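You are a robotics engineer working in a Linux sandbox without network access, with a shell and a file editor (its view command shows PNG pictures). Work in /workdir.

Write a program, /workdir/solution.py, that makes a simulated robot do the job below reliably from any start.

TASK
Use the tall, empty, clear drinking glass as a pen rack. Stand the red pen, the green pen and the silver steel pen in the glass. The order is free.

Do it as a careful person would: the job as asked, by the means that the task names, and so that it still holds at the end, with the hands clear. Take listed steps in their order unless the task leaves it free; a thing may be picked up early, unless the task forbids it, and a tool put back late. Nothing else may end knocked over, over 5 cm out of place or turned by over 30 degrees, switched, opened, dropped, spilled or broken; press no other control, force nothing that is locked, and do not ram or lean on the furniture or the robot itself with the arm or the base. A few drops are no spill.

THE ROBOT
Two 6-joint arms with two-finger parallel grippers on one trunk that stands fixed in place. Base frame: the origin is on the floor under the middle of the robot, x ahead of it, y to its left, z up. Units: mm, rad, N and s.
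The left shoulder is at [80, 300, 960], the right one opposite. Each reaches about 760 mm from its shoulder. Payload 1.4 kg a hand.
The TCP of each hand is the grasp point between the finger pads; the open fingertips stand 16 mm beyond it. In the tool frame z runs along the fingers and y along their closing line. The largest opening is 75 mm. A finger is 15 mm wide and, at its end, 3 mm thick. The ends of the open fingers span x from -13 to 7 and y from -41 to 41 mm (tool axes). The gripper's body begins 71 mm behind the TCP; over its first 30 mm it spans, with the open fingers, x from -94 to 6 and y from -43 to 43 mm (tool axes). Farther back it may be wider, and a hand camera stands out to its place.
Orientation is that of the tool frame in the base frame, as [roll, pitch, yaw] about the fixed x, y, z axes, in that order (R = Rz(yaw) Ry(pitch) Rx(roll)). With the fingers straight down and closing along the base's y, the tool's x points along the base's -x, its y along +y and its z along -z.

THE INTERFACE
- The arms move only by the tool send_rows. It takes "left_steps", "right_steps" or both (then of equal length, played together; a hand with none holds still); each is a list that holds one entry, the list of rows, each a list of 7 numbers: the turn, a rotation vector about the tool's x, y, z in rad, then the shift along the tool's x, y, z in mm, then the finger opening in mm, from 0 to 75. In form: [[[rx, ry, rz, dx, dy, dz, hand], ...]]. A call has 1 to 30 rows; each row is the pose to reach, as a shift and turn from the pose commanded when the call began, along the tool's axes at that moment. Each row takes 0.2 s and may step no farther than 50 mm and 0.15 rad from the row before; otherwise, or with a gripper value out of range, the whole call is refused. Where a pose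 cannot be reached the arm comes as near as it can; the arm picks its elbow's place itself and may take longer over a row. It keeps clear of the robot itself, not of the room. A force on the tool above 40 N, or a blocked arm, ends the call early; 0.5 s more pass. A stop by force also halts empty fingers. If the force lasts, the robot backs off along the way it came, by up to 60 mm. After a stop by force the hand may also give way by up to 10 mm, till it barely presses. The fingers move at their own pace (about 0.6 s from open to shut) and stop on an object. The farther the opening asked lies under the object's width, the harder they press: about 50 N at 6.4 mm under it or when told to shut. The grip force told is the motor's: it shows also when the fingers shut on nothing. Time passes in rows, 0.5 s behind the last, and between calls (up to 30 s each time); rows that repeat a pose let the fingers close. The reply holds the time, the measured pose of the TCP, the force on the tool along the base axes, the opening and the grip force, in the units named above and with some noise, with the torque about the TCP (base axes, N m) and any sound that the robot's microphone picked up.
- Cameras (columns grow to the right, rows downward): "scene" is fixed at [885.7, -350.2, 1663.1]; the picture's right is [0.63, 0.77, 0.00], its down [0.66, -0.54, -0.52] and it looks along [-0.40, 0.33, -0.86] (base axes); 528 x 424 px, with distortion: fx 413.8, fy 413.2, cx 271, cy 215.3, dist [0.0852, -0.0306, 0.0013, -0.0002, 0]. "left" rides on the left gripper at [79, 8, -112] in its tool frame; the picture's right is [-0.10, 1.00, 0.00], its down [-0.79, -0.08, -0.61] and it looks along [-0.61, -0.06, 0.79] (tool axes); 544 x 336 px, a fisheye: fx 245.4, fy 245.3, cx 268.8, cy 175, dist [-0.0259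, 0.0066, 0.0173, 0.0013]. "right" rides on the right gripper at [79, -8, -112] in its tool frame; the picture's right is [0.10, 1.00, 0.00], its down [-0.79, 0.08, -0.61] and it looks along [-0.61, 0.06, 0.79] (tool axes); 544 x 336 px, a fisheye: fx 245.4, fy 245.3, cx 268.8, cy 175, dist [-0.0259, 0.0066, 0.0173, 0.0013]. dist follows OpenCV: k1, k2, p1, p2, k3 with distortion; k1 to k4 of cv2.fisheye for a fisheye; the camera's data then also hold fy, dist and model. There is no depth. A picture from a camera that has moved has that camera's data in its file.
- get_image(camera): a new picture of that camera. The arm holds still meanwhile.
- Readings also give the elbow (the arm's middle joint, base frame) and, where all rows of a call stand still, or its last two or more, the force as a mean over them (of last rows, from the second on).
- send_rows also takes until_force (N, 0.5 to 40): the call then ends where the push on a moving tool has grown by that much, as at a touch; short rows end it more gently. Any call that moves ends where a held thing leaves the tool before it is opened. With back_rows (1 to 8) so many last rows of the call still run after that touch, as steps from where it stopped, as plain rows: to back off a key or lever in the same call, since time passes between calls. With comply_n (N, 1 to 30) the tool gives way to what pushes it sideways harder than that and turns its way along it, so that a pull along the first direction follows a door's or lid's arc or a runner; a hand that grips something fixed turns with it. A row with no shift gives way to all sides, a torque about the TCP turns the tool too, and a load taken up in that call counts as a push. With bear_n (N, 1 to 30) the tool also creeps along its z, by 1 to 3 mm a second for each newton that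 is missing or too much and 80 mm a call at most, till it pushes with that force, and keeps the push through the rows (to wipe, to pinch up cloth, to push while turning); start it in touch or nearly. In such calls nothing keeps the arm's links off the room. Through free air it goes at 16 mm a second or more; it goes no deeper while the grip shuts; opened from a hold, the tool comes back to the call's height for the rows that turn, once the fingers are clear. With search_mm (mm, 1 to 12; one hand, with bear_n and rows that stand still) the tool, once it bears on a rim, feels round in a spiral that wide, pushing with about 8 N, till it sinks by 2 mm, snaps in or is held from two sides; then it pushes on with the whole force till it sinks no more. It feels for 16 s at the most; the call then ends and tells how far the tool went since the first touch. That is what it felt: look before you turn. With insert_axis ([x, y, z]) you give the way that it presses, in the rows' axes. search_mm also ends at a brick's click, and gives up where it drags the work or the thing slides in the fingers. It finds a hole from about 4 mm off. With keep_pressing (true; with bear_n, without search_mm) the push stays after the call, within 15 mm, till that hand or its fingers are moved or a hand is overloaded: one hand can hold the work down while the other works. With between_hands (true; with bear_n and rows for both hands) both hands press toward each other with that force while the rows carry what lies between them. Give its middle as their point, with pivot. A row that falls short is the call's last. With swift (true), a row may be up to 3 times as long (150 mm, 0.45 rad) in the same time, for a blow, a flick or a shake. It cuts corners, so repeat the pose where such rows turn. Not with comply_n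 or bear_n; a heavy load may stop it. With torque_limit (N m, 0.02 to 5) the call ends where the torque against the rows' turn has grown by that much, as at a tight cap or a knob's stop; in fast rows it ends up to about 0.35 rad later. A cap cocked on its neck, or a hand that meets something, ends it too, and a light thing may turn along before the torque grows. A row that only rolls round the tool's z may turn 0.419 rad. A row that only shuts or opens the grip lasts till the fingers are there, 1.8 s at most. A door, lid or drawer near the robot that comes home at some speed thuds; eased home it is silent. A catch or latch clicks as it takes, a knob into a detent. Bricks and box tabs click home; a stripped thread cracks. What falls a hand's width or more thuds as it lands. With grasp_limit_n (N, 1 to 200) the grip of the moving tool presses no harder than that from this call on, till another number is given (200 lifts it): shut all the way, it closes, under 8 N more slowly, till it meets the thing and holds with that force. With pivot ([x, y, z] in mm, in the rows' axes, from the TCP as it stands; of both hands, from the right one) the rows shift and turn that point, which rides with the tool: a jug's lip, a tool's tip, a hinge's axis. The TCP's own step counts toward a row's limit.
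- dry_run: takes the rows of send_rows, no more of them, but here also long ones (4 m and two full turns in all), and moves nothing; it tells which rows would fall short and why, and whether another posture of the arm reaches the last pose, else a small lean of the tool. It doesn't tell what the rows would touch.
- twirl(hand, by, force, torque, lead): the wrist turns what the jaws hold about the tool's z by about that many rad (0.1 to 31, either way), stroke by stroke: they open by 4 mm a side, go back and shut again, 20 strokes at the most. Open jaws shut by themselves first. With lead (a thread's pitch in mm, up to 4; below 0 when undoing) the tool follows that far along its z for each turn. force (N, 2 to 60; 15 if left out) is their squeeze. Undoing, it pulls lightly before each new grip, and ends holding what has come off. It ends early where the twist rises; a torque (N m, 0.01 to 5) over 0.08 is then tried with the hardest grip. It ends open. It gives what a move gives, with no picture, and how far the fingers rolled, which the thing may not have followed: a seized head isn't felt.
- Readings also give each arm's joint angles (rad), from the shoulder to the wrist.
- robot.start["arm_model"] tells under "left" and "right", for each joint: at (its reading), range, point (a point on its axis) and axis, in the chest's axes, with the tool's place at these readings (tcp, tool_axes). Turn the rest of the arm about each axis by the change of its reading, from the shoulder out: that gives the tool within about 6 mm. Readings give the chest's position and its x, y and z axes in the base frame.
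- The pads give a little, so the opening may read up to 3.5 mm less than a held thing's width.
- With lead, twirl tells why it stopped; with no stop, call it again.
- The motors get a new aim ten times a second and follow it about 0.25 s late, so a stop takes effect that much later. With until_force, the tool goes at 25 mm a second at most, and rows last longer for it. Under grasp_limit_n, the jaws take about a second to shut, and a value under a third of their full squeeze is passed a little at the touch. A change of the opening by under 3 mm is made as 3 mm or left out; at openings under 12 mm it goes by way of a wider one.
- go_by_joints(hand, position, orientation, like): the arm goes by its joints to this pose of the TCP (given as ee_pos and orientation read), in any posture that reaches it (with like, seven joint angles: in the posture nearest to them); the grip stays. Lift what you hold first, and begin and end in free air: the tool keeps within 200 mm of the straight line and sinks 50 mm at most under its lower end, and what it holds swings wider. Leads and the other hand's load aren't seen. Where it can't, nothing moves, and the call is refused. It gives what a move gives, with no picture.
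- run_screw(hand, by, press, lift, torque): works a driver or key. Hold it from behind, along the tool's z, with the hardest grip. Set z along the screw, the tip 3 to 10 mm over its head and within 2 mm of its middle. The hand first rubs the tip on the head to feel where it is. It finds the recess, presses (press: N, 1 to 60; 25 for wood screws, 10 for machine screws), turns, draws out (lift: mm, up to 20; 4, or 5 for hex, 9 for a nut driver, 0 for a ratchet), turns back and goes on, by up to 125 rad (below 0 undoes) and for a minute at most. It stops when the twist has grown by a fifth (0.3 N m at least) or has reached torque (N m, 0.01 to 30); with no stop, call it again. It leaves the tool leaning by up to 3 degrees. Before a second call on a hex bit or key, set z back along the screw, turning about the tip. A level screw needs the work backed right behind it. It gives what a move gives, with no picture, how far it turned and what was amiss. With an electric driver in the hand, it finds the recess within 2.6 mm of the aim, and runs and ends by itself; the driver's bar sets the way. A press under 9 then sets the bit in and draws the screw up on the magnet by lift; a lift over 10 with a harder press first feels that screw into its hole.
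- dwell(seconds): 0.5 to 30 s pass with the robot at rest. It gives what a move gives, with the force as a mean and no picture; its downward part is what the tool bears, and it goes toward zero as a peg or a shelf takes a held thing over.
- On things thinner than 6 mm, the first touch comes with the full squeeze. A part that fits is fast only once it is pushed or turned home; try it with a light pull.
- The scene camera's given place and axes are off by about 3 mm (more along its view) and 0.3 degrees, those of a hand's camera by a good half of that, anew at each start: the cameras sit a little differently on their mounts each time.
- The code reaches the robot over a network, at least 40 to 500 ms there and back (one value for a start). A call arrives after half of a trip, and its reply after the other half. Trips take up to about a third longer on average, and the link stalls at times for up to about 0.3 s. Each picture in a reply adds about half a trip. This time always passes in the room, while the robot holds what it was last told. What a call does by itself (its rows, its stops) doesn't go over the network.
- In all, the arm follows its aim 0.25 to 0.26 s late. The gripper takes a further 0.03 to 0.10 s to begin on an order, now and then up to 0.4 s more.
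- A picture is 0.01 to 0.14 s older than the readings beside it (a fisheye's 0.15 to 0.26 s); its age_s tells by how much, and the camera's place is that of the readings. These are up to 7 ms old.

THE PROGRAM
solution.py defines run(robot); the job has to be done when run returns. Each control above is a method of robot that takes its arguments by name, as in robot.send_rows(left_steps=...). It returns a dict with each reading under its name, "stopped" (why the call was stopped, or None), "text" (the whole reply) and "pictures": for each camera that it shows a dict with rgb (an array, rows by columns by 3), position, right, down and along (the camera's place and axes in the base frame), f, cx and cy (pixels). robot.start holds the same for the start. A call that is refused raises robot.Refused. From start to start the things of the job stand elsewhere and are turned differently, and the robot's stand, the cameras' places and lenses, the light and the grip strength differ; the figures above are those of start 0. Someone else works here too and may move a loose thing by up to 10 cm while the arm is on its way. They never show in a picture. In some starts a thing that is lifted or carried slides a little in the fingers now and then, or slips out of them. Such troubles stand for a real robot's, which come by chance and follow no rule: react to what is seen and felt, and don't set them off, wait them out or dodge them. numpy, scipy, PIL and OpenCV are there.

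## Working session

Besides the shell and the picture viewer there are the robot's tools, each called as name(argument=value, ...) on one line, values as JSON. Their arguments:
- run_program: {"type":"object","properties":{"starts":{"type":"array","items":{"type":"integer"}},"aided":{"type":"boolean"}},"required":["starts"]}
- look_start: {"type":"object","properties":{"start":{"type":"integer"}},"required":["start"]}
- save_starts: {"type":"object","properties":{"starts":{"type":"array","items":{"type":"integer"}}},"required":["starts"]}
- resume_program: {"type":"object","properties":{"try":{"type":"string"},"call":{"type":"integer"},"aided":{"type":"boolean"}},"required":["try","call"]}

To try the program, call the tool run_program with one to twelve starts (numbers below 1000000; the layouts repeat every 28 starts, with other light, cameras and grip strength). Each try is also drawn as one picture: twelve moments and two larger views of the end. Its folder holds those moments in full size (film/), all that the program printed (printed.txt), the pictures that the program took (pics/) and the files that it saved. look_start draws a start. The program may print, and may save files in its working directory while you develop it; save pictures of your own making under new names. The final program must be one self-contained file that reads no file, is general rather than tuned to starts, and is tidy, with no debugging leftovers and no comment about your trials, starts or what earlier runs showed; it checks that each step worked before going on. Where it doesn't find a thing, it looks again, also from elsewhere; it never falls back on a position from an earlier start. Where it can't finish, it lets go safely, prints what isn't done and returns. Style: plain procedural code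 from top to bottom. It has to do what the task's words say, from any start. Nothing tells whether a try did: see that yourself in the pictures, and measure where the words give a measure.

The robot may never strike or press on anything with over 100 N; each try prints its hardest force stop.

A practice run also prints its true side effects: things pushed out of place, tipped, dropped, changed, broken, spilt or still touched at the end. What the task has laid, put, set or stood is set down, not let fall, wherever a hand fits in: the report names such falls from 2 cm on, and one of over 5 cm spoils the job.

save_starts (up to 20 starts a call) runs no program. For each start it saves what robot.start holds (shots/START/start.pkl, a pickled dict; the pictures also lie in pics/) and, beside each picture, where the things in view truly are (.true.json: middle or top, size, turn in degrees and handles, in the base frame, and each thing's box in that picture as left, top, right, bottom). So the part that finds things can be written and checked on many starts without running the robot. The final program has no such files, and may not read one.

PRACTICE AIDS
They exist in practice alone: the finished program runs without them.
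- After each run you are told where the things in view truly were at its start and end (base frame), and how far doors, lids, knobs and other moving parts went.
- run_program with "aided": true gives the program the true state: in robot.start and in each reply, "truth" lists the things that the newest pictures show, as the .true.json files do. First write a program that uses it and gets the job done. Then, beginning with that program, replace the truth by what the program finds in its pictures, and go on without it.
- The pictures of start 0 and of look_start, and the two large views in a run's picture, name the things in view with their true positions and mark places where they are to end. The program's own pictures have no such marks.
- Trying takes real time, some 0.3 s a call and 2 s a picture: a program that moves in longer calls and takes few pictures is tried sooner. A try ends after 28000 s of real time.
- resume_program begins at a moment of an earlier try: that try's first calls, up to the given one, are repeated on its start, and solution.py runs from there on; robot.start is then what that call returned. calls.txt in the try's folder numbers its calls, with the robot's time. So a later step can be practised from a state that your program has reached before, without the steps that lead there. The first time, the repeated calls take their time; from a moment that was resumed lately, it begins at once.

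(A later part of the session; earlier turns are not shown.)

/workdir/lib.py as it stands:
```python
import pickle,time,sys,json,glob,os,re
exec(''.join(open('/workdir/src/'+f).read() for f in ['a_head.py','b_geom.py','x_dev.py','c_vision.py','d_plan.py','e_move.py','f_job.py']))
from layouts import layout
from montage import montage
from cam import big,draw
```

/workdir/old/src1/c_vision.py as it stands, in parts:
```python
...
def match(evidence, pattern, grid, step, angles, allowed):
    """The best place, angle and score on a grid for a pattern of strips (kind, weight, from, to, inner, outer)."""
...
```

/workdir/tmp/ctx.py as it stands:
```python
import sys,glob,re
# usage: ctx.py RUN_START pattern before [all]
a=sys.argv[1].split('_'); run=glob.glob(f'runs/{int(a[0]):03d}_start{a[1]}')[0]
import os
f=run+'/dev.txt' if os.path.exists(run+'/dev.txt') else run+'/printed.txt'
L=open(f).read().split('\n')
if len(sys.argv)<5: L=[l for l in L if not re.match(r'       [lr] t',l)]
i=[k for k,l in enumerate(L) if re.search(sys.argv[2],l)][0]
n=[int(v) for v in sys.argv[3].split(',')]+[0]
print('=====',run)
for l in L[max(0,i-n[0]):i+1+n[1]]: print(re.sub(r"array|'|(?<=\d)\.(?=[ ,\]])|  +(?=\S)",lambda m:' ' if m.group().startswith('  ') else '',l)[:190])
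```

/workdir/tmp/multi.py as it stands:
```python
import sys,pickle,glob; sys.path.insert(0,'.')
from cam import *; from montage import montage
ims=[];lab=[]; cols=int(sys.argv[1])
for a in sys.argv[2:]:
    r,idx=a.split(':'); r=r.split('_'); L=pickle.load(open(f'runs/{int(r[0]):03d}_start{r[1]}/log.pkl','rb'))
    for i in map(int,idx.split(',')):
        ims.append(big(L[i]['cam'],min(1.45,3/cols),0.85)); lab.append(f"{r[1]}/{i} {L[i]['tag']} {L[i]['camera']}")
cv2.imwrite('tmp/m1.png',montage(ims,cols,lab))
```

```bash
cd /workdir && python tmp/ctx.py 13_140 'Once more' 60,62 all | cut -c1-175
```

```text
===== runs/013_start140
 edge 0 0.5 1.11 -1.0
 edge 1 nan 0.0 81.0
 close {xy: ([517.82, -47.75]), yaw: 1.78, score: 1.0} [-3.3 12.79] 0.0 13.2
 miss 12.32 1.29 0.0 True -0.12
 r t 116.2 2 [ 0 0 20] [ 0 0.1 -19.1] at [529.7, -101.9, 799.7] F [-0.3, -1.4, -0.2] open 40.2 0.1  
 r t 117.7 4 [-0.4 -2.7 44.9] [ -6.4 -1.3 -11.3] at [522.9, -105.9, 833.3] F [-4.5, -1.2, -2.2] open 40.2 0.0  
 r t 118.7 2 [ 6.4 1.3 11.3] [0.9 2.5 8.7] at [530.2, -102.1, 853.3] F [-9.6, -2.7, -1.3] open 40.2 0.0  
-- touch steel
 r t 119.7 2 [ -4.7 9.4 -10.3] [-0.1 -1.7 -3.1] at [525.4, -94.4, 839.9] F [7.3, 0.8, -0.3] open 40.2 0.0  
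 r t 120.6 2 [ 0.4 3 -20 ] [ 5.2 0.5 13.2] at [531.0, -90.9, 833.1] F [3.0, 0.5, 2.5] open 40.2 0.1  
 r t 121.4 1 [-3.5 0.5 -6 ] [-1.7 -2 -4.7] at [525.8, -92.4, 822.4] F [3.0, -0.2, 0.8] open 40.2 0.1  
 r t 122.1 1 [ 0.1 1.6 -6 ] [1 1.2 2.4] at [526.9, -89.6, 818.8] F [-4.5, -2.4, 2.8] open 40.2 0.1  
 r t 122.9 1 [-0 -0 -6] [0.2 1.3 1.6] at [527.1, -88.3, 814.4] F [-6.2, -1.9, 0.7] open 40.2 0.0  
 r t 123.6 1 [-0.8 -1.3 -6 ] [-1.6 0.5 -2.3] at [524.7, -89.1, 806.1] F [-4.2, -2.6, 1.7] open 40.2 0.1  
 r t 124.4 1 [-0 -0 -6] [ 0.2 -0.8 0.1] at [524.9, -89.9, 800.2] F [-2.8, -0.4, 0.7] open 40.2 0.0  
 r t 125.2 1 [ 0 0 -6] [ 1.1 -0 4.9] at [526.0, -89.9, 799.1] F [0.2, -0.9, 3.2] open 40.2 0.1  
 r t 125.9 1 [ 0 -0 -6] [-0.2 0.4 5.9] at [525.8, -89.5, 799.0] F [3.6, 0.5, 5.2] open 40.2 0.1  
 pic 12 right (pen, [527, 192, 785], -155, 0) (drink, [778, -168, 838], -108, 0) (pen, [643, -191, 785], 86, 0) (steel, [524, -65, 785], -77, 0)
 edge 0 0.5 1.13 -1.0
 edge 1 nan 0.0 81.0
 close {xy: ([517.89, -48.14]), yaw: 1.78, score: 0.97} [ 0.08 -0.39] 0.0 -0.4
 miss -1.17 0.23 0.0 True -0.32
-- shut steel
 r t 127.4 2 [-0 0 0] [-2.3 -0.1 -0.9] at [523.5, -89.6, 798.1] F [0.4, -0.4, 4.1] open 26.1 0.2  
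 r t 128.5 2 [ 0 -0 0] [-0.5 -0.2 -0.5] at [523.0, -89.8, 797.6] F [2.4, -0.3, 5.9] open 16.4 0.7  
 r t 129.7 2 [-0 -0 -0] [ 1.8 0.8 -0.4] at [524.8, -89.0, 797.2] F [-2.4, -0.8, 3.8] open 8.6 50.2  
 r t 130.6 2 [ 0 0 20] [ -3.1 -1.6 -16.5] at [521.7, -90.6, 800.7] F [-6.5, -2.1, -0.4] open 8.6 50.1  
 r t 132.0 4 [ 2.5 -1.2 42.2] [-1.3 0.5 -8.9] at [522.9, -91.3, 834.0] F [6.7, 1.9, -2.8] open 8.6 50.1  
 r t 132.8 1 [ 1.3 -0.5 8.9] [-2.3 0.1 -0.7] at [521.9, -91.7, 842.2] F [-5.2, -0.8, -2.6] open 8.6 50.1  
-- lifted
 pic 13 scene (pen, [527, 192, 785], -155, 0) (drink, [778, -168, 838], -108, 0) (pen, [643, -191, 785], 86, 0) (steel, [516, -67, 830], -77, 73)
 glass 0.81 [0 0] 0.81
-- above steel
 [-0 -1] 13.89 15.6
 r t 138.7 25 [241.8 -96.4 211 ] [-1.7 6.2 1.9] at [762.0, -181.9, 1055.1] F [3.3, 1.0, -0.2] open 8.6 49.9  
 r t 139.5 1 [ 1.7 -6.2 -1.9] [-0.1 -1.5 5.1] at [763.6, -189.6, 1058.3] F [-1.0, -0.7, -0.8] open 8.6 50.0  
 pic 14 scene (pen, [527, 192, 785], -155, 0) (drink, [778, -168, 838], -108, 0) (pen, [643, -191, 785], 86, 0) (steel, [769, -184, 1041], -102, 96)
 glass 0.79 [0 0] 0.79
 pic 15 left (pen, [527, 192, 785], -155, 0) (drink, [778, -168, 838], -108, 0) (pen, [643, -191, 785], 86, 0) (steel, [769, -184, 1041], -102, 96)
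 held [0.65 0.81] [-9 -4.5 24 ] [-1.27 -1.19 -0.16]
 centre [-8.07 -1.01 59.18] 1.39
 r t 141.9 5 [ 8.1 1 -59.2] [ 0.4 -1.7 17.1] at [772.1, -190.3, 1016.2] F [0.6, 0.8, 2.1] open 8.6 49.9  
 r t 142.6 1 [-0.4 1.7 -8.5] [ 0.6 -0.7 1.6] at [772.3, -189.3, 1009.3] F [0.4, 0.3, 2.7] open 8.6 50.0  
 pic 16 scene (pen, [527, 192, 785], -155, 0) (drink, [778, -168, 838], -108, 0) (pen, [643, -191, 785], 86, 0) (steel, [778, -184, 993], -114, 97)
 glass 0.79 [0 0] 0.79
 pic 17 left (pen, [527, 192, 785], -155, 0) (drink, [778, -168, 838], -108, 0) (pen, [643, -191, 785], 86, 0) (steel, [778, -184, 993], -114, 97)
 held [0.5 0.72] [ 1.5 -1.5 1.5] [ 1.21 -0.95 -0.09]
 centre [ 4.06 -1.86 11.85] 2.65
-- bottom steel
 r t 144.4 2 [ -2.8 1.3 -20 ] [ 0.5 -0.6 -2.2] at [770.0, -188.6, 987.1] F [3.6, 0.3, 1.7] open 8.6 50.3  
 r t 145.3 2 [ -1.3 0.7 -20 ] [ 0 -1.6 0.7] at [768.7, -189.5, 967.8] F [5.4, 1.5, 1.9] open 8.6 49.4  
 r t 146.3 2 [ 0 0 -20] [0.4 0.5 0.3] at [769.1, -189.0, 948.1] F [1.4, 1.0, 2.4] open 8.6 49.6  
 r t 147.2 2 [ -0 0 -20] [0.5 0.9 0.9] at [769.6, -188.1, 929.0] F [-0.3, -0.4, 1.2] open 8.6 50.2  
 r t 148.2 2 [ -2 -0.6 -19.6] [-1.1 -0.3 -0.8] at [766.5, -189.0, 908.6] F [6.2, 1.5, 0.7] open 8.6 50.0  
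 r t 148.9 1 [-0 -0 -6] [ 0.1 -0.1 -2 ] at [766.6, -189.1, 900.6] F [-0.5, -1.0, 2.1] open 8.6 50.0  
 r t 149.7 1 [-0 0 -6] [0.5 0.5 1.5] at [767.1, -188.6, 896.1] F [-7.2, -1.8, 2.3] open 8.6 50.2  
 r t 150.4 1 [ 0 0 -6] [ 1.2 -0.5 5.6] at [768.3, -189.1, 895.7] F [-5.1, -0.8, 2.9] open 8.6 49.8  
 r t 151.2 1 [-2.3 -0.4 -6 ] [1.9 0.9 6.1] at [767.9, -188.6, 895.8] F [1.2, -0.6, 3.1] open 8.6 50.1  
 r t 152.2 2 [-0 -0 12] [ 0.2 -0.3 -11.5] at [768.1, -188.9, 896.3] F [1.2, 0.5, -0.6] open 8.6 50.3  
 height 30.12 13.89
Once more: the steel pen is held up in the glass
 r t 153.1 2 [ 0 0 20] [ -3.2 -0.8 -19.3] at [764.9, -189.7, 897.0] F [-0.4, 0.6, -1.7] open 8.6 50.1  
 r t 156.3 13 [ 3.2 0.8 155.2] [ 0 -0.2 -3.8] at [768.1, -189.1, 1048.4] F [-0.2, -0.2, -3.1] open 8.6 50.3  
-- lifted
 pic 18 scene (pen, [527, 192, 785], -155, 0) (drink, [778, -168, 838], -108, 0) (pen, [643, -191, 785], 86, 0) (steel, [773, -185, 1031], -100, 96)
 glass 0.79 [0 0] 0.79
-- above steel
 [-0 -1] 13.89 15.6
 r t 157.3 1 [-4.4 1 4.8] [ 0.7 -0.4 6.2] at [764.4, -188.5, 1059.4] F [9.0, 1.8, 0.9] open 8.6 50.0  
 pic 19 scene (pen, [527, 192, 785], -155, 0) (drink, [778, -168, 838], -108, 0) (pen, [643, -191, 785], 86, 0) (steel, [770, -186, 1042], -105, 96)
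 glass 0.78 [0 0] 0.78
 pic 20 left (pen, [527, 192, 785], -155, 0) (drink, [778, -168, 838], -108, 0) (pen, [643, -191, 785], 86, 0) (steel, [770, -186, 1042], -105, 96)
 held [0.61 0.79] [-6 -6 24] [ 1.25 -0.96 -0.1 ]
 centre [-3.69 -1.24 60.38] 2.28
 r t 159.8 6 [ 3.7 1.2 -60.4] [-3.3 -0.6 18.7] at [764.8, -187.9, 1017.7] F [1.3, -0.2, 2.0] open 8.6 50.6  
 r t 160.5 1 [ 3.3 0.6 -9.3] [-0.7 0.1 -9.8] at [767.4, -187.2, 998.6] F [-7.2, -1.4, -0.8] open 8.6 49.9  
 pic 21 scene (pen, [527, 192, 785], -155, 0) (drink, [778, -168, 838], -108, 0) (pen, [643, -191, 785], 86, 0) (steel, [773, -185, 982], -105, 96)
 glass 0.79 [0 0] 0.79
 pic 22 left (pen, [527, 192, 785], -155, 0) (drink, [778, -168, 838], -108, 0) (pen, [643, -191, 785], 86, 0) (steel, [773, -185, 982], -105, 96)
 held [0.51 0.75] [-1.5 -1.5 3 ] [0 0 0]
 centre [-2.28 -1.45 2.57] 2.22
-- bottom steel
 r t 162.4 2 [ 1.6 1 -20 ] [ 2.6 -0.1 10.9] at [771.6, -186.3, 989.5] F [-5.3, -1.5, 1.6] open 8.6 49.9  
 r t 163.3 2 [ -2.5 0.2 -20 ] [ 0.4 -0.3 -1.1] at [769.5, -186.4, 968.4] F [0.9, -0.6, 1.2] open 8.6 50.5  
 r t 164.3 2 [ 0 0 -20] [-0.2 0 0.5] at [769.3, -186.4, 948.9] F [1.0, 0.4, 2.1] open 8.6 49.6  
 r t 165.2 2 [ 0 0 -20] [-0.1 -0.2 -1 ] at [769.2, -186.6, 927.9] F [2.1, 0.8, 1.7] open 8.6 50.5  
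 r t 166.2 2 [ -0 -0 -20] [ 0.7 0.7 -0.8] at [769.9, -185.9, 907.1] F [-4.8, -1.4, 2.7] open 8.6 50.4  
 r t 166.9 1 [-1.9 -0.3 -6 ] [ 0.2 0 -0.1] at [768.2, -186.2, 901.0] F [0.2, -0.2, 1.7] open 8.6 50.3  
 r t 167.7 1 [ 0 0 -6] [-0.1 -0.1 0.4] at [768.1, -186.3, 895.4] F [-6.0, -1.3, 2.9] open 8.6 50.0  
 r t 168.5 1 [-0 -0 -6] [1.2 0 5.9] at [769.3, -186.3, 895.3] F [-3.2, 0.5, 2.3] open 8.6 50.4  
 r t 169.2 1 [-2.5 -0.3 -6 ] [2.1 0.2 6 ] at [768.9, -186.4, 895.3] F [0.0, -0.1, 3.2] open 8.6 49.7  
 r t 170.2 2 [ 0 0 12] [ 0.1 -0.6 -10.7] at [769.0, -187.0, 896.6] F [9.5, 3.2, -2.7] open 8.6 49.8  
 height 31.99 13.89
Once more: the steel pen is held up in the glass
 r t 171.1 2 [ 0 0 20] [ -3.2 -0.6 -19.5] at [765.8, -187.6, 897.1] F [2.2, 0.4, -3.3] open 8.6 50.8  
 r t 174.3 13 [ 3.2 0.6 155.1] [-0.5 1.4 -2.5] at [768.5, -185.6, 1049.7] F [-4.3, -1.6, -2.5] open 8.6 50.2  
-- lifted
 pic 23 scene (pen, [527, 192, 785], -155, 0) (drink, [778, -168, 838], -108, 0) (pen, [643, -191, 785], 86, 0) (steel, [774, -183, 1032], -101, 96)
 glass 0.79 [0 0] 0.79
-- above steel
 [-0 -1] 13.89 15.6
 r t 175.3 1 [-4.8 -2.5 3.5] [1.5 1.3 2.7] at [765.2, -186.8, 1055.9] F [11.6, 2.4, 1.1] open 8.6 50.5  
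 pic 24 scene (pen, [527, 192, 785], -155, 0) (drink, [778, -168, 838], -108, 0) (pen, [643, -191, 785], 86, 0) (steel, [771, -182, 1038], -101, 96)
 glass 0.78 [0 0] 0.78
 pic 25 left (pen, [527, 192, 785], -155, 0) (drink, [778, -168, 838], -108, 0) (pen, [643, -191, 785], 86, 0) (steel, [771, -182, 1038], -101, 96)
 held [0.63 0.79] [-7.5 -4.5 25.5] [-1.26 -1.19 -0.16]
 centre [-5.02 2 58.3 ] 1.36
 r t 177.8 5 [ 5 -2 -58.3] [-5 0.1 16.8] at [765.2, -188.7, 1014.4] F [-12.4, -0.6, -1.2] open 8.6 49.6  
 r t 178.5 1 [ 5 -0.1 -8.4] [-1.5 0.3 -7.2] at [768.7, -188.5, 998.8] F [-9.4, -0.7, -0.8] open 8.6 50.4  
 pic 26 scene (pen, [527, 192, 785], -155, 0) (drink, [778, -168, 838], -108, 0) (pen, [643, -191, 785], 86, 0) (steel, [773, -183, 982], -102, 96)
 glass 0.79 [0 0] 0.79
 pic 27 left (pen, [527, 192, 785], -155, 0) (drink, [778, -168, 838], -108, 0) (pen, [643, -191, 785], 86, 0) (steel, [773, -183, 982], -102, 96)
 held [0.52 0.73] [0 0 1.5] [ 1.19 -0.92 -0.11]
 centre [-1.52 0.3 2.7 ] 2.11
-- bottom steel
 r t 180.2 2 [ 0 -0 -20] [ 3.3 0.6 12.1] at [772.0, -187.9, 990.9] F [-0.6, 0.8, 2.1] open 8.6 50.0  
 r t 181.2 2 [ -2.2 -0.8 -20 ] [ 0.6 -0.2 -3.5] at [770.4, -188.9, 967.4] F [-0.1, 0.3, 0.6] open 8.6 50.5  
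 r t 182.1 2 [ 0 0 -20] [ 1.9 -0.1 -1.1] at [772.3, -189.0, 946.3] F [-2.7, 0.1, 1.6] open 8.6 49.8  
 r t 183.1 2 [ -2.2 -1.3 -20 ] [-1.6 0.5 1.8] at [768.5, -189.8, 928.1] F [2.0, 1.6, 2.1] open 8.6 49.8  
 r t 184.0 2 [ 0 -0 -20] [-0.7 -0.3 0.4] at [767.8, -190.1, 908.5] F [0.7, 0.9, 2.3] open 8.6 50.6  
 r t 184.8 1 [ 0 0 -6] [ 0.3 0.1 -2.1] at [768.1, -190.0, 900.4] F [-5.1, -0.4, 3.1] open 8.6 50.1  
 r t 185.5 1 [ 0.6 -1.4 -6 ] [0 0.2 1.5] at [768.7, -191.2, 895.9] F [0.4, 0.6, 1.4] open 8.6 49.5  
 r t 186.3 1 [ 0 0 -6] [1.1 0.6 5.7] at [769.8, -190.6, 895.6] F [-1.9, -0.3, 1.8] open 8.6 50.3  
```

```bash
cd /workdir && python tmp/ctx.py 13_140 'Once more: the pen has slipped' 6,26 all | cut -c1-175; for s in 141 144 151; do python tmp/ctx.py 13_$s 'Once more' 17,18 | grep -v 'glass 0\|edge' | sed 's/(pen, \[[0-9]*, [-0-9]*, 785\], [-0-9]*, 0)//g' | cut -c1-150; done
```

```text
===== runs/013_start140
-- lifted
 pic 39 scene (pen, [486, -7, 825], 87, 69) (drink, [778, -168, 838], -108, 0) (pen, [643, -191, 785], 86, 0) (steel, [761, -178, 849], -174, 91)
 glass 0.76 [0 0] 0.76
-- above red
 [-0.94 0.34] 0.0 6.42
 r t 285.0 30 [ 173.4 -124.7 270.5] [-119.9 134.2 -212.6] at [539.8, -51.1, 896.2] F [-0.3, 0.1, -0.2] open 0.0 38.4 stopped in row 8 (right hand): the held thing left the too
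Once more: the pen has slipped out of the right hand
Starting afresh: the pen has slipped out of the right hand
 l t 291.0 19 [-159.7 369.9 -176.9] [ 1.5 -0.9 0.9] at [311.5, 399.1, 960.9] F [6.2, 0.6, 2.7] open 74.9 0.1  
 r t 295.9 21 [-229.7 -349 63.7] [ 2.5 0.3 -0.8] at [312.5, -399.7, 959.2] F [5.2, -0.1, 1.8] open 0.0 38.0  
-- survey
 pic 40 scene (pen, [532, 4, 786], 92, 72) (drink, [778, -168, 838], -108, 0) (pen, [643, -191, 785], 86, 0) (steel, [761, -178, 849], -174, 91)
 bottle [762 144] 0.64 [ 458 -304]
 glass [ 776 -175.5] 0.74
 red {xy: ([530, -4]), yaw: 1.59, score: 0.82}
 green {xy: ([ 637.5, -198.5]), yaw: 1.45, score: 0.54}
 steel {xy: ([547.5, -1.5]), yaw: 4.75, score: 0.35}
 {name: red, hand: right, flip: 0.0, skew: 0.0, lean: 0.26, roll: 0.0, ahead: 116.0, fetch: False, cost: 7.27}
-- watch
 l t 302.9 19 [ 157.8 -370.7 174 ] [-1.2 2.5 1.6] at [467.7, 31.0, 1136.4] F [3.5, -1.2, 2.8] open 74.9 0.2  
 l t 303.9 2 [-0 0 -0] [-0.4 -0.5 -0.1] at [467.3, 30.5, 1136.3] F [0.8, -0.7, 1.2] open 74.9 0.0  
 pic 41 left (pen, [532, 4, 786], 92, 72) (drink, [778, -168, 838], -108, 0) (pen, [643, -191, 785], 86, 0) (steel, [761, -178, 849], -174, 91)
 pic 42 scene (pen, [532, 4, 786], 92, 72) (drink, [778, -168, 838], -108, 0) (pen, [643, -191, 785], 86, 0) (steel, [761, -178, 849], -174, 91)
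 glass 0.75 [0 0] 0.75
 aimed [ 9 -12 28] 2.0 0.58 0.21
-- hover red
 r t 315.0 22 [ 219.1 344 -115.8] [-1 -3.2 4 ] at [529.9, -59.2, 847.3] F [-2.6, -1.2, 0.6] open 40.2 0.1  
 r t 315.8 1 [ 1 3.2 -4 ] [-0.9 -1.4 -0.2] at [530.0, -57.4, 843.1] F [-7.9, -3.3, 0.1] open 40.2 0.1  
 pic 43 right (pen, [532, 4, 786], 92, 72) (drink, [778, -168, 838], -108, 0) (pen, [643, -191, 785], 86, 0) (steel, [761, -178, 849], -174, 91)
 edge 0 -2.5 0.93 -0.5
 edge 1 nan 0.0 81.0
 hover {xy: ([531 , 4.5]), yaw: 1.57, score: 0.66} [1 8.5] -1.0
 close {xy: ([530.98, 5.7 ]), yaw: 1.59, score: 1.0} [-0.02 1.2 ] 1.0 1.2
===== runs/013_start141
-- lifted
 pic 24 scene (pen, [457, 138, 835], 90, 178) (drink, [703, 122, 838], 25, 0)  (steel, [720, 127, 850], 19, 79)
-- above red
 [-0.25 0.97] 0.25 0.76
 pic 25 scene (pen, [709, 133, 1004], 81, 89) (drink, [703, 122, 838], 25, 0)  (steel, [720, 127, 850], 19, 79)
 pic 26 right (pen, [709, 133, 1004], 81, 89) (drink, [703, 122, 838], 25, 0)  (steel, [720, 127, 850], 19, 79)
 held [0.76 0.79] [ 4.5 1.5 -15 ] [0 0 0]
 centre [ 5.59 -3.18 15.59] 0.11
 pic 27 scene (pen, [702, 135, 982], 73, 90) (drink, [703, 122, 838], 25, 0)  (steel, [720, 127, 850], 19, 79)
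 pic 28 right (pen, [702, 135, 982], 73, 90) (drink, [703, 122, 838], 25, 0)  (steel, [720, 127, 850], 19, 79)
 held [0.74 0.84] [ 1.5 -3 0 ] [0 0 0]
 centre [-0.44 -2.21 -5.86] 0.95
-- bottom red
 height 107.62 0.25
Once more: the red pen is held up in the glass
-- lifted
 pic 29 scene (pen, [702, 135, 997], 69, 91) (drink, [703, 122, 838], 25, 0)  (steel, [720, 127, 850], 19, 79)
-- above red
 [-0.25 0.97] 0.25 0.76
 pic 30 scene (pen, [710, 133, 1008], 85, 89) (drink, [703, 122, 838], 25, 0)  (steel, [720, 127, 850], 19, 79)
 pic 31 right (pen, [710, 133, 1008], 85, 89) (drink, [703, 122, 838], 25, 0)  (steel, [720, 127, 850], 19, 79)
 held [0.75 0.77] [ 4.5 1.5 -12 ] [-2.11 0.1 -0.1 ]
 centre [ 7.43 -3.04 22.56] 1.59
 pic 32 scene (pen, [703, 135, 982], 83, 89) (drink, [703, 122, 838], 25, 0)  (steel, [720, 127, 850], 19, 79)
 pic 33 right (pen, [703, 135, 982], 83, 89) (drink, [703, 122, 838], 25, 0)  (steel, [720, 127, 850], 19, 79)
 held [0.76 0.81] [ 0 -1.5 -4.5] [0 0 0]
 centre [ 0.04 -2.62 -7.17] 1.9
-- bottom red
 height 0.72 0.25
 pic 34 scene (pen, [705, 135, 859], 102, 86) (drink, [703, 122, 838], 25, 0)  (steel, [722, 128, 850], 42, 84)
===== runs/013_start144
-- lifted
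 pic 11 scene  (drink, [773, 58, 838], -38, 0)  (steel, [504, 14, 837], -86, 2)
-- above steel
 [-0.9 -0.43] 15.63 68.63
 pic 12 scene  (drink, [773, 58, 838], -38, 0)  (steel, [766, 37, 1002], -158, 110)
 pic 13 left  (drink, [773, 58, 838], -38, 0)  (steel, [766, 37, 1002], -158, 110)
 held [0.46 0.73] [10.5 -9 -9 ] [2.28 1.99 1.05]
 centre [17.64 -5.8 26.56] 3.92
 pic 14 scene  (drink, [773, 58, 838], -38, 0)  (steel, [748, 43, 960], -159, 107)
 pic 15 left  (drink, [773, 58, 838], -38, 0)  (steel, [748, 43, 960], -159, 107)
 held [0.47 0.67] [0 0 9] [0.58 1.36 0.42]
 centre [-4.83 -1.82 -6.64] 2.94
-- bottom steel
 height 30.55 15.63
Once more: the steel pen is held up in the glass
-- lifted
 pic 16 scene  (drink, [773, 58, 838], -38, 0)  (steel, [757, 48, 995], -158, 108)
-- above steel
 [-0.9 -0.43] 15.63 68.63
 pic 17 scene  (drink, [773, 58, 838], -38, 0)  (steel, [764, 36, 993], -158, 109)
 pic 18 left  (drink, [773, 58, 838], -38, 0)  (steel, [764, 36, 993], -158, 109)
 held [0.55 0.68] [ 13.5 -6 -10.5] [5.06 1.6 1.82]
 centre [18.57 -6.87 17.31] 5.7
 pic 19 scene  (drink, [773, 58, 838], -38, 0)  (steel, [752, 44, 985], -157, 105)
 pic 20 left  (drink, [773, 58, 838], -38, 0)  (steel, [752, 44, 985], -157, 105)
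 held [0.59 0.6 ] [-1.5 -4.5 7.5] [0 0 0]
 centre [ 0.15 -1.64 12.43] 1.5
-- bottom steel
 height 23.27 15.63
 pic 21 scene  (drink, [773, 58, 838], -38, 0)  (steel, [772, 56, 863], -156, 107)
===== runs/013_start151
-- lifted
 pic 5 scene  (drink, [654, 79, 838], -53, 0)  (steel, [457, -14, 838], 152, 2)
-- above steel
 [0.45 0.89] 6.02 3.62
 pic 6 scene  (drink, [654, 79, 838], -53, 0)  (steel, [654, 93, 996], 45, 83)
 pic 7 left  (drink, [654, 79, 838], -53, 0)  (steel, [654, 93, 996], 45, 83)
 held [0.85 0.76] [ -3 6 -15] [0 0 0]
 centre [-5.72 0.23 11.63] 0.35
 pic 8 scene  (drink, [654, 79, 838], -53, 0)  (steel, [662, 93, 994], 47, 85)
 pic 9 left  (drink, [654, 79, 838], -53, 0)  (steel, [662, 93, 994], 47, 85)
 held [0.87 0.76] [-1.5 1.5 0 ] [-1.19 0.81 -0.03]
 centre [2.58 3.82 8.42] 1.82
-- bottom steel
 height 104.03 6.02
Once more: the steel pen is held up in the glass
-- lifted
 pic 10 scene  (drink, [654, 79, 838], -53, 0)  (steel, [662, 92, 1007], 47, 85)
-- above steel
 [0.45 0.89] 6.02 3.62
 pic 11 scene  (drink, [654, 79, 838], -53, 0)  (steel, [658, 89, 999], 43, 83)
 pic 12 left  (drink, [654, 79, 838], -53, 0)  (steel, [658, 89, 999], 43, 83)
 held [0.87 0.75] [ -3 4.5 -16.5] [-1.2 0.85 -0.02]
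 centre [-2.6 -1.43 13.92] 1.61
 pic 13 scene  (drink, [654, 79, 838], -53, 0)  (steel, [659, 91, 989], 43, 83)
 pic 14 left  (drink, [654, 79, 838], -53, 0)  (steel, [660, 92, 990], 44, 83)
 held [0.84 0.77] [0 1.5 0 ] [-0.28 2.16 -0.18]
 centre [-1.46 1.46 2.02] 3.53
-- bottom steel
 height 1.92 6.02
 pic 15 scene  (drink, [654, 79, 838], -53, 0)  (steel, [662, 90, 858], 43, 83)
```

```bash
cd /workdir && for s in 141 151 144; do python tmp/ctx.py 13_$s 'Once more' 17,0 all | grep -v 'glass 0\|edge\| pic' | cut -c1-150; done; echo; grep -h "height" runs/013_*/dev.txt | awk '{printf "%s/%s ", $2,$3}'; echo; python tmp/ctx.py 13_140 'release steel' 4,5 | cut -c1-170
```

```text
===== runs/013_start141
 held [0.76 0.79] [ 4.5 1.5 -15 ] [0 0 0]
 centre [ 5.59 -3.18 15.59] 0.11
 l t 188.2 2 [ -5.6 3.2 -15.6] [ 1.9 -1.5 -11.6] at [688.8, 140.6, 1040.9] F [9.8, -1.5, 1.4] open 7.8 55.3  
 l t 188.9 1 [-1.9 1.5 5.8] [ 1.5 -0.9 -5.2] at [688.4, 141.2, 1041.5] F [6.9, -0.7, -0.4] open 7.8 55.3  
 l t 189.7 1 [-1.5 0.9 5.5] [-0 0.2 -0 ] at [686.9, 142.3, 1047.0] F [1.3, 0.2, -2.0] open 7.8 55.3  
 held [0.74 0.84] [ 1.5 -3 0 ] [0 0 0]
 centre [-0.44 -2.21 -5.86] 0.95
-- bottom red
 l t 191.6 2 [ 0.3 1.6 -20 ] [-1.9 -0.3 6.5] at [685.3, 143.6, 1033.5] F [3.2, -1.5, 0.8] open 7.8 54.7  
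 l t 192.8 2 [ 1.7 0.7 -20 ] [-0.8 -0.7 14.4] at [686.2, 143.6, 1027.9] F [1.7, -0.9, 2.0] open 7.8 55.0  
 l t 193.8 2 [-0 0 12] [ -0.7 0.3 -10.7] at [685.5, 143.9, 1029.2] F [-6.4, 0.7, -1.4] open 7.8 55.1  
 height 107.62 0.25
Once more: the red pen is held up in the glass
===== runs/013_start151
 held [0.85 0.76] [ -3 6 -15] [0 0 0]
 centre [-5.72 0.23 11.63] 0.35
 r t 48.9 2 [ 5.7 -0.2 -11.6] [-3.2 0.5 16.6] at [650.2, 88.4, 1057.8] F [-1.9, -0.6, 0.3] open 8.7 53.2  
 r t 49.7 1 [ 3.2 -0.5 -8.3] [ 0.9 -1.1 7 ] at [654.3, 86.8, 1056.5] F [-2.5, -0.9, 0.9] open 8.7 53.1  
 r t 50.5 1 [-0.9 1.1 -7.7] [ 0.7 -0.1 0.7] at [654.1, 87.8, 1049.5] F [1.6, 0.6, 1.3] open 8.7 52.8  
 held [0.87 0.76] [-1.5 1.5 0 ] [-1.19 0.81 -0.03]
 centre [2.58 3.82 8.42] 1.82
-- bottom steel
 r t 52.2 2 [ -1.8 -2.7 -20 ] [ 0.2 0.7 -15.1] at [652.5, 85.8, 1014.4] F [-2.6, -0.8, -0.4] open 8.7 52.9  
 r t 53.2 2 [ 0 0 -20] [ 1.7 0.3 16.2] at [654.2, 86.1, 1010.6] F [1.1, 1.0, 2.8] open 8.7 53.0  
 r t 54.1 2 [ 0 0 12] [-0.3 0.3 -8.5] at [653.9, 86.4, 1014.1] F [-6.4, -4.1, -1.5] open 8.7 52.3  
 height 104.03 6.02
Once more: the steel pen is held up in the glass
===== runs/013_start144
 held [0.47 0.67] [0 0 9] [0.58 1.36 0.42]
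 centre [-4.83 -1.82 -6.64] 2.94
-- bottom steel
 r t 142.5 2 [ 3.7 1.4 -20 ] [-2.2 -0.6 25.8] at [721.0, 33.2, 1019.3] F [-8.5, -4.2, -0.3] open 8.6 57.8  
 r t 143.6 2 [ -0 -0 -20] [1 0.4 7.9] at [722.0, 33.6, 1007.2] F [0.5, -1.2, 1.1] open 8.6 57.8  
 r t 144.6 2 [ 0 -0 -20] [ 0 0.9 -0.8] at [722.0, 34.5, 986.4] F [7.5, 3.6, 1.2] open 8.6 57.6  
 r t 145.8 2 [ 4.1 1.4 -20 ] [ -2.3 -0.5 -11.4] at [723.8, 35.4, 955.0] F [-14.8, -8.6, 1.5] open 8.6 57.3  
 r t 146.9 2 [ 10.2 4.8 -20 ] [ 1.8 -0.2 8 ] at [735.8, 40.0, 943.0] F [-12.0, -6.9, 0.4] open 8.6 57.8  
 r t 147.8 1 [ 0 0 -11.2] [ 0.4 -0.3 -4.9] at [736.2, 39.7, 926.9] F [-10.8, -5.1, 1.6] open 8.6 57.9  
 r t 148.7 1 [ 3.7 3.1 -6 ] [ 1 -0 5] at [740.9, 42.8, 925.9] F [-15.0, -7.3, 1.3] open 8.6 57.7  
 r t 149.5 1 [-0 -0 -6] [ 0.7 0.6 -1.4] at [741.6, 43.4, 918.5] F [-16.1, -8.5, 2.1] open 8.6 58.4  
 r t 150.4 1 [ 0 -0 -6] [0.2 0.9 4.2] at [741.8, 44.3, 916.7] F [-0.8, 0.5, 1.0] open 8.6 57.5  
 r t 151.3 1 [ 0 -0 -6] [ 0 -0.2 5.3] at [741.8, 44.1, 916.0] F [4.6, 2.2, 0.4] open 8.6 57.8  
 r t 152.2 1 [ 0 -0 -6] [1 0.2 5.6] at [742.8, 44.3, 915.6] F [1.2, 0.8, 0.6] open 8.6 57.9  
 r t 153.4 2 [ 0 0 12] [ -0.4 0.8 -10.9] at [742.4, 45.1, 916.7] F [8.9, 4.1, -2.3] open 8.6 57.4  
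 height 30.55 15.63
Once more: the steel pen is held up in the glass

30.12/13.89 31.99/13.89 31.3/13.89 13.07/0.41 9.92/2.88 8.48/5.21 107.62/0.25 0.72/0.25 -3.33/0.86 5.1/0.0 1.73/0.0 13.09/0.89 -3.24/0.0 3.26/0.0 2.45/0.0 30.55/15.63 23.27/15.63 3.8/4.13 17.77/7.18 6.11/0.0 -3.01/2.89 2.95/0.0 -2.93/0.34 -0.89/0.12 2.68/0.0 -0.43/2.8 1.81/2.93 5.83/2.38 7.5/11.93 13.85/5.27 17.33/0.0 3.43/0.0 6.02/0.0 0.02/0.0 13.64/3.94 9.51/0.0 6.35/0.0 104.03/6.02 1.92/6.02 -2.13/0.0 3.65/0.0 
===== runs/013_start140
-- bottom steel
 height 31.3 13.89
 pic 28 scene (pen, [527, 192, 785], -155, 0) (drink, [778, -168, 838], -108, 0) (pen, [643, -191, 785], 86, 0) (steel, [776, -185, 880], -120, 98)
 glass 0.47 [1.5 1.5] 0.47
-- release steel
-- confirm steel
 pic 29 scene (pen, [527, 192, 785], -155, 0) (drink, [778, -168, 838], -108, 0) (pen, [643, -191, 785], 86, 0) (steel, [761, -178, 849], -174, 91)
 glass 0.74 [0 0] 0.74
 pic 30 left (pen, [527, 192, 785], -155, 0) (drink, [778, -168, 838], -108, 0) (pen, [643, -191, 785], 86, 0) (steel, [761, -178, 849], -174, 91)
 leans 0.78
```

```bash
cd /workdir && cat > tmp/setb.py <<'EOF'
import sys,glob,re
# every setback with the last truth lines before it
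for run in sorted(sum([glob.glob(f'runs/{int(a):03d}_*') for a in sys.argv[1].split(',')],[])):
    L=[l for l in open(run+'/dev.txt').read().split('\n') if not re.match(r'       [lr] t|   edge|   glass|   bottle|   aimed',l)]
    for i,l in enumerate(L):
        if re.match('Starting afresh|Once more',l) and re.search(sys.argv[2],l):
            print('=====',run[5:])
            for m in L[max(0,i-int(sys.argv[3])):i+1]: print(re.sub(r"array|'|(?<=\d)\.(?=[ ,\]])|  +(?=\S)|\('drink[^)]*\)",lambda m:' ' if m.group().startswith('  ') else '',m)[:150])
EOF
python tmp/setb.py 13 'between|too far|under' 9
```

```text
===== 013_start140
 steel {xy: ([538.5, 25 ]), yaw: 3.35, score: 0.74}
 {name: steel, hand: right, flip: 0.0, skew: 0.0, lean: -0.52, roll: 0.0, ahead: 62.0, fetch: True, cost: 21.35}
-- hover steel
 pic 1 right (pen, [527, 192, 785], -155, 0)  (pen, [643, -191, 785], 86, 0) (steel, [537, 32, 785], 17, 0)
 hover {xy: ([523 , 20.5]), yaw: 3.44, score: 0.7} [-15.5 -4.5] 5.0
 close {xy: ([524.48, 22.59]), yaw: 3.42, score: 0.96} [1.48 2.09] -1.0 -2.0
-- touch steel
 pic 2 right (pen, [527, 192, 785], -155, 0)  (pen, [643, -191, 785], 86, 0) (steel, [598, 61, 785], 18, 0)
 close {xy: ([548.83, 36.76]), yaw: 3.4, score: 0.72} [24.34 14.17] -1.0 -26.8
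Starting afresh: the steel pen is not seen between the fingers
===== 013_start141
 steel {xy: ([676 , 394.5]), yaw: 1.99, score: 0.21}
 {name: red, hand: left, flip: 0.0, skew: 0.0, lean: -0.17, roll: 0.0, ahead: 71.0, fetch: True, cost: 6.21}
-- hover red
 pic 14 left (pen, [491, 247, 785], -158, 0)  (pen, [581, -13, 785], -162, 0) (steel, [720, 127, 850], 19, 79)
 hover {xy: ([501.5, 245.5]), yaw: 3.51, score: 0.72} [7.5 1.5] -3.0
 close {xy: ([503.37, 246.22]), yaw: 3.51, score: 0.98} [1.87 0.72] 0.0 -2.0
-- touch red
 pic 15 left (pen, [529, 167, 785], -153, 162)  (pen, [581, -13, 785], -162, 0) (steel, [720, 127, 850], 19, 79)
 close {xy: ([493.37, 260.74]), yaw: 3.86, score: 0.19} [-9.99 14.52] 20.0 1.2
Starting afresh: the red pen is not seen between the fingers
===== 013_start142
 pic 15 scene (pen, [367, 69, 785], 93, 0)  (pen, [574, -183, 785], 67, 0) (steel, [580, 55, 848], 156, 101)
-- hover red
 pic 16 left (pen, [367, 69, 785], 93, 0)  (pen, [574, -183, 785], 67, 0) (steel, [580, 55, 848], 156, 101)
 hover {xy: ([370, 62]), yaw: 1.59, score: 0.57} [ 1.5 -6.5] 7.0
 close {xy: ([370.83, 60.03]), yaw: 1.61, score: 0.83} [ 0.83 -1.97] 1.0 2.0
-- touch red
 pic 17 left (pen, [367, 69, 785], 93, 0)  (pen, [574, -183, 785], 67, 0) (steel, [580, 55, 848], 156, 101)
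 close {xy: ([354.21, 88.66]), yaw: 1.76, score: 0.96} [-16.63 28.63] 9.0 -30.8
 miss -32.31 -18.54 9.0 True -3.88
Starting afresh: the red pen lies too far from where it was seen
===== 013_start143
-- survey
 pic 15 scene (pen, [642, 87, 785], 178, 0)  (pen, [551, -197, 785], 83, 0) (steel, [618, -19, 850], -47, 74)
 red {xy: ([640, 85]), yaw: 3.07, score: 0.66}
 green {xy: ([ 547, -199]), yaw: 1.43, score: 0.77}
 steel {xy: ([637.5, -99.5]), yaw: 1.27, score: 0.23}
 {name: red, hand: left, flip: 0.0, skew: -0.14, lean: -0.61, roll: 0.09, ahead: 71.0, fetch: True, cost: 17.02}
-- hover red
 pic 16 left (pen, [724, 42, 785], 178, 0)  (pen, [551, -197, 785], 83, 0) (steel, [618, -19, 850], -47, 74)
 hover {xy: ([694, 49]), yaw: 3.05, score: 0.64} [ 54 -36] -1.0
Starting afresh: the red pen is not under the hand
===== 013_start144
-- survey
 pic 0 scene (pen, [581, 303, 785], 141, 0)  (pen, [660, -191, 785], 143, 0) (steel, [536, -14, 785], 144, 0)
 red {xy: ([586.5, 290.5]), yaw: 2.44, score: 0.79}
 green {xy: ([ 667.5, -207 ]), yaw: 2.44, score: 0.77}
 steel {xy: ([545, -26]), yaw: 2.5, score: 0.75}
 {name: steel, hand: left, flip: 0.0, skew: 0.0, lean: -0.52, roll: 0.0, ahead: 62.0, fetch: True, cost: 41.03}
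-- hover steel
 pic 1 left (pen, [581, 303, 785], 141, 0)  (pen, [660, -191, 785], 143, 0) (steel, [612, -79, 785], 143, 0)
 hover {xy: ([598 , -64.5]), yaw: 2.51, score: 0.48} [ 53 -38.5] 1.0
Starting afresh: the steel pen is not under the hand
===== 013_start148
-- survey
 pic 0 scene (pen, [602, 234, 785], 167, 0)  (pen, [701, -202, 785], 137, 0) (steel, [548, -119, 785], 62, 0)
 red {xy: ([602.5, 230 ]), yaw: 2.91, score: 0.79}
 green {xy: ([ 704.5, -210 ]), yaw: 2.37, score: 0.79}
 steel {xy: ([ 549, -125]), yaw: 1.05, score: 0.63}
 {name: steel, hand: right, flip: 3.14, skew: 0.0, lean: -0.35, roll: 0.0, ahead: 62.0, fetch: True, cost: 23.72}
-- hover steel
 pic 1 right (pen, [602, 234, 785], 167, 0)  (pen, [701, -202, 785], 137, 0) (steel, [577, -47, 785], 63, 0)
 hover {xy: ([569, -70]), yaw: 0.99, score: 0.62} [20 55] -3.0
Starting afresh: the steel pen is not under the hand
===== 013_start149
 pic 0 scene (pen, [545, 156, 785], -149, 0)  (pen, [586, -185, 785], -149, 0) (steel, [504, -86, 785], 36, 0)
 red {xy: ([543.5, 146.5]), yaw: 3.68, score: 0.79}
 green {xy: ([ 583.5, -191 ]), yaw: 3.67, score: 0.81}
 steel {xy: ([506 , -99.5]), yaw: 0.63, score: 0.85}
 {name: steel, hand: right, flip: 3.14, skew: 0.0, lean: -0.26, roll: 0.0, ahead: 62.0, fetch: True, cost: 5.06}
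-- hover steel
 pic 1 right (pen, [545, 156, 785], -149, 0)  (pen, [586, -185, 785], -149, 0) (steel, [504, -86, 785], 36, 0)
 hover {xy: ([505, -82]), yaw: 0.59, score: 0.71} [-1 17.5] -2.0
 close {xy: ([514.69, -74.24]), yaw: 0.63, score: 0.99} [9.69 7.76] 2.0 -12.4
Starting afresh: the steel pen lies too far from where it was seen
===== 013_start150
 green {xy: ([524 , -81.5]), yaw: 3.0, score: 0.76}
 steel {xy: ([443.5, 56.5]), yaw: 5.03, score: 0.7}
 {name: steel, hand: right, flip: 3.14, skew: 0.0, lean: 0.17, roll: 0.0, ahead: 103.0, fetch: False, cost: 3.56}
-- watch
 pic 1 left (pen, [582, 175, 785], 75, 0)  (pen, [529, -82, 785], 172, 0) (steel, [449, 53, 785], -69, 0)
 pic 2 scene (pen, [582, 175, 785], 75, 0)  (pen, [529, -82, 785], 172, 0) (steel, [449, 53, 785], -69, 0)
-- hover steel
 pic 3 right (pen, [582, 175, 785], 75, 0)  (pen, [529, -82, 785], 172, 0) (steel, [516, 9, 785], -67, 0)
 hover {xy: ([495.5, 56.5]), yaw: 5.22, score: 0.28} [52 0] 11.0
Starting afresh: the steel pen is not under the hand
```

```bash
cd /workdir && export OMP_NUM_THREADS=1 && python tmp/traceview.py 13_142:16,17 13_149:1 >/dev/null; cp tmp/m1.png tmp/m2.png; python tmp/multi.py 3 13_142:16,17 13_149:1; python - <<'EOF'
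import cv2,numpy as np
a=cv2.imread('/workdir/tmp/m1.png'); b=cv2.imread('/workdir/tmp/m2.png')[:,:3*224]; b=cv2.resize(b,(a.shape[1],int(b.shape[0]*a.shape[1]/b.shape[1]))); cv2.imwrite('/workdir/tmp/m1.png',np.vstack([a,b]))
EOF
python tmp/ctx.py 13_142 'too far' 26,14 all | cut -c1-160; python tmp/ctx.py 13_149 'too far' 8,18 | grep -v 'pic\|bottle\|glass' | cut -c1-160
```

```text
===== runs/013_start142
 glass 0.55 [0 0] 0.55
 aimed [-4 6 3] -2.0 0.49 0.26
-- hover red
 l t 93.9 21 [ 61.3 -282 -113.4] [1.8 5.1 2.4] at [375.5, 122.9, 845.5] F [-0.6, 0.6, 0.1] open 40.0 0.0  
 l t 94.7 1 [-1.8 -5.1 -2.4] [-1 0.6 -1.8] at [372.7, 118.4, 841.3] F [-2.9, 1.3, 0.9] open 40.0 0.1  
 pic 16 left (pen, [367, 69, 785], 93, 0) (drink, [590, 42, 838], 90, 0) (pen, [574, -183, 785], 67, 0) (steel, [580, 55, 848], 156, 101)
 edge 0 0.5 0.62 0.0
 edge 1 nan 0.0 81.0
 hover {xy: ([370, 62]), yaw: 1.59, score: 0.57} [ 1.5 -6.5] 7.0
 close {xy: ([370.83, 60.03]), yaw: 1.61, score: 0.83} [ 0.83 -1.97] 1.0 2.0
-- touch red
 l t 96.5 3 [-3.6 -8.8 1.8] [ 1.3 -1.7 -2.5] at [370.4, 107.9, 840.6] F [2.7, 0.0, -0.5] open 40.0 0.1  
 l t 97.5 2 [ 0 -0 -20] [ 2.5 -1.3 6.7] at [372.9, 106.6, 827.3] F [1.8, 1.3, 3.4] open 40.0 0.1  
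 l t 98.4 1 [ -2.6 0.4 -10 ] [-0.5 0.1 -0.1] at [369.8, 107.1, 817.2] F [0.5, 1.5, 1.4] open 40.0 0.0  
 l t 99.2 1 [ 0 0 -6] [ 0.1 -0 -0.3] at [369.9, 107.1, 810.9] F [0.9, 0.5, 2.0] open 40.0 0.0  
 l t 100.0 1 [ 0 -0 -6] [-0.8 0.1 0.6] at [369.1, 107.2, 805.5] F [-0.5, 0.6, 2.2] open 40.0 0.0  
 l t 100.7 1 [ 0 -0 -6] [ 0.7 -0.4 2.8] at [369.8, 106.8, 802.3] F [-0.9, 1.7, 4.8] open 40.0 0.0  
 l t 101.5 1 [-0 0 -6] [ 0 -0 5.5] at [369.8, 106.8, 801.8] F [-1.0, 1.6, 9.9] open 39.7 0.0  
 l t 102.3 1 [ 0 0 -6] [-0 0.2 5.4] at [369.8, 107.0, 801.2] F [-2.1, 1.5, 12.6] open 39.7 0.1  
 pic 17 left (pen, [367, 69, 785], 93, 0) (drink, [590, 42, 838], 90, 0) (pen, [574, -183, 785], 67, 0) (steel, [580, 55, 848], 156, 101)
 edge 0 nan 0.0 -9.0
 edge 1 nan 0.0 81.0
 close {xy: ([354.21, 88.66]), yaw: 1.76, score: 0.96} [-16.63 28.63] 9.0 -30.8
 miss -32.31 -18.54 9.0 True -3.88
 l t 103.7 2 [ 0 -0 20] [ -0.6 0.2 -18 ] at [369.2, 107.2, 803.2] F [0.2, 2.0, -3.3] open 40.0 0.0  
 l t 105.1 4 [ 0.5 2.2 43.8] [-4 -0 -7.3] at [365.7, 109.4, 839.7] F [-0.1, 1.2, -2.7] open 40.0 0.0  
Starting afresh: the red pen lies too far from where it was seen
 l t 111.9 22 [-56 290.5 120.3] [ 0.8 -2.9 1.9] at [310.8, 397.1, 961.9] F [-0.7, -0.9, -2.5] open 40.0 0.0  
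 r t 115.5 15 [-125.8 -298.8 -98.4] [ 6 4.6 -0.8] at [316.0, -395.4, 959.2] F [3.3, -1.5, 1.0] open 74.8 0.0  
-- survey
 pic 18 scene (pen, [367, 69, 785], 93, 0) (drink, [590, 42, 838], 90, 0) (pen, [574, -183, 785], 67, 0) (steel, [580, 55, 848], 156, 101)
 bottle [672 202] 0.52 [ 362 -248]
 glass [594.5 42 ] 0.53
 red {xy: ([368.5, 69 ]), yaw: 1.47, score: 0.58}
 green {xy: ([ 574 , -184.5]), yaw: 1.15, score: 0.76}
 steel {xy: ([384.5, 54.5]), yaw: 1.5, score: 0.28}
 {name: red, hand: left, flip: 3.14, skew: 0.0, lean: 0.44, roll: 0.0, ahead: 116.0, fetch: False, cost: 11.62}
-- watch
 r t 122.2 15 [126.2 297.3 96.7] [-4.3 -5.8 -1.3] at [437.9, -103.9, 1054.6] F [-3.0, -0.8, -0.6] open 74.8 0.1  
 r t 123.2 2 [ 0 -0 0] [-0.6 1.2 0.1] at [437.3, -102.7, 1054.7] F [-4.4, -1.1, -1.7] open 74.8 0.0  
 pic 19 right (pen, [367, 69, 785], 93, 0) (drink, [590, 42, 838], 90, 0) (pen, [574, -183, 785], 67, 0) (steel, [580, 55, 848], 156, 101)
===== runs/013_start149
 steel {xy: ([506 , -99.5]), yaw: 0.63, score: 0.85}
 {name: steel, hand: right, flip: 3.14, skew: 0.0, lean: -0.26, roll: 0.0, ahead: 62.0, fetch: True, cost: 5.06}
-- hover steel
 edge 0 0.5 0.66 -1.0
 edge 1 19.97 0.17 87.5
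 hover {xy: ([505, -82]), yaw: 0.59, score: 0.71} [-1 17.5] -2.0
 close {xy: ([514.69, -74.24]), yaw: 0.63, score: 0.99} [9.69 7.76] 2.0 -12.4
Starting afresh: the steel pen lies too far from where it was seen
-- survey
 red {xy: ([543.5, 146.5]), yaw: 3.68, score: 0.79}
 green {xy: ([ 583.5, -191 ]), yaw: 3.67, score: 0.81}
 steel {xy: ([506 , -99.5]), yaw: 0.63, score: 0.85}
 {name: steel, hand: right, flip: 3.14, skew: 0.0, lean: -0.52, roll: 0.0, ahead: 62.0, fetch: True, cost: 6.56}
-- hover steel
 edge 0 0.5 0.88 -1.0
 edge 1 nan 0.0 81.0
 hover {xy: ([506, -82]), yaw: 0.56, score: 0.73} [ 0 17.5] -4.0
 close {xy: ([521.48, -68.67]), yaw: 0.66, score: 0.99} [15.48 13.33] 6.0 -20.4
-- touch steel
 edge 0 -1.0 0.74 -1.0
 edge 1 nan 0.0 81.0
```

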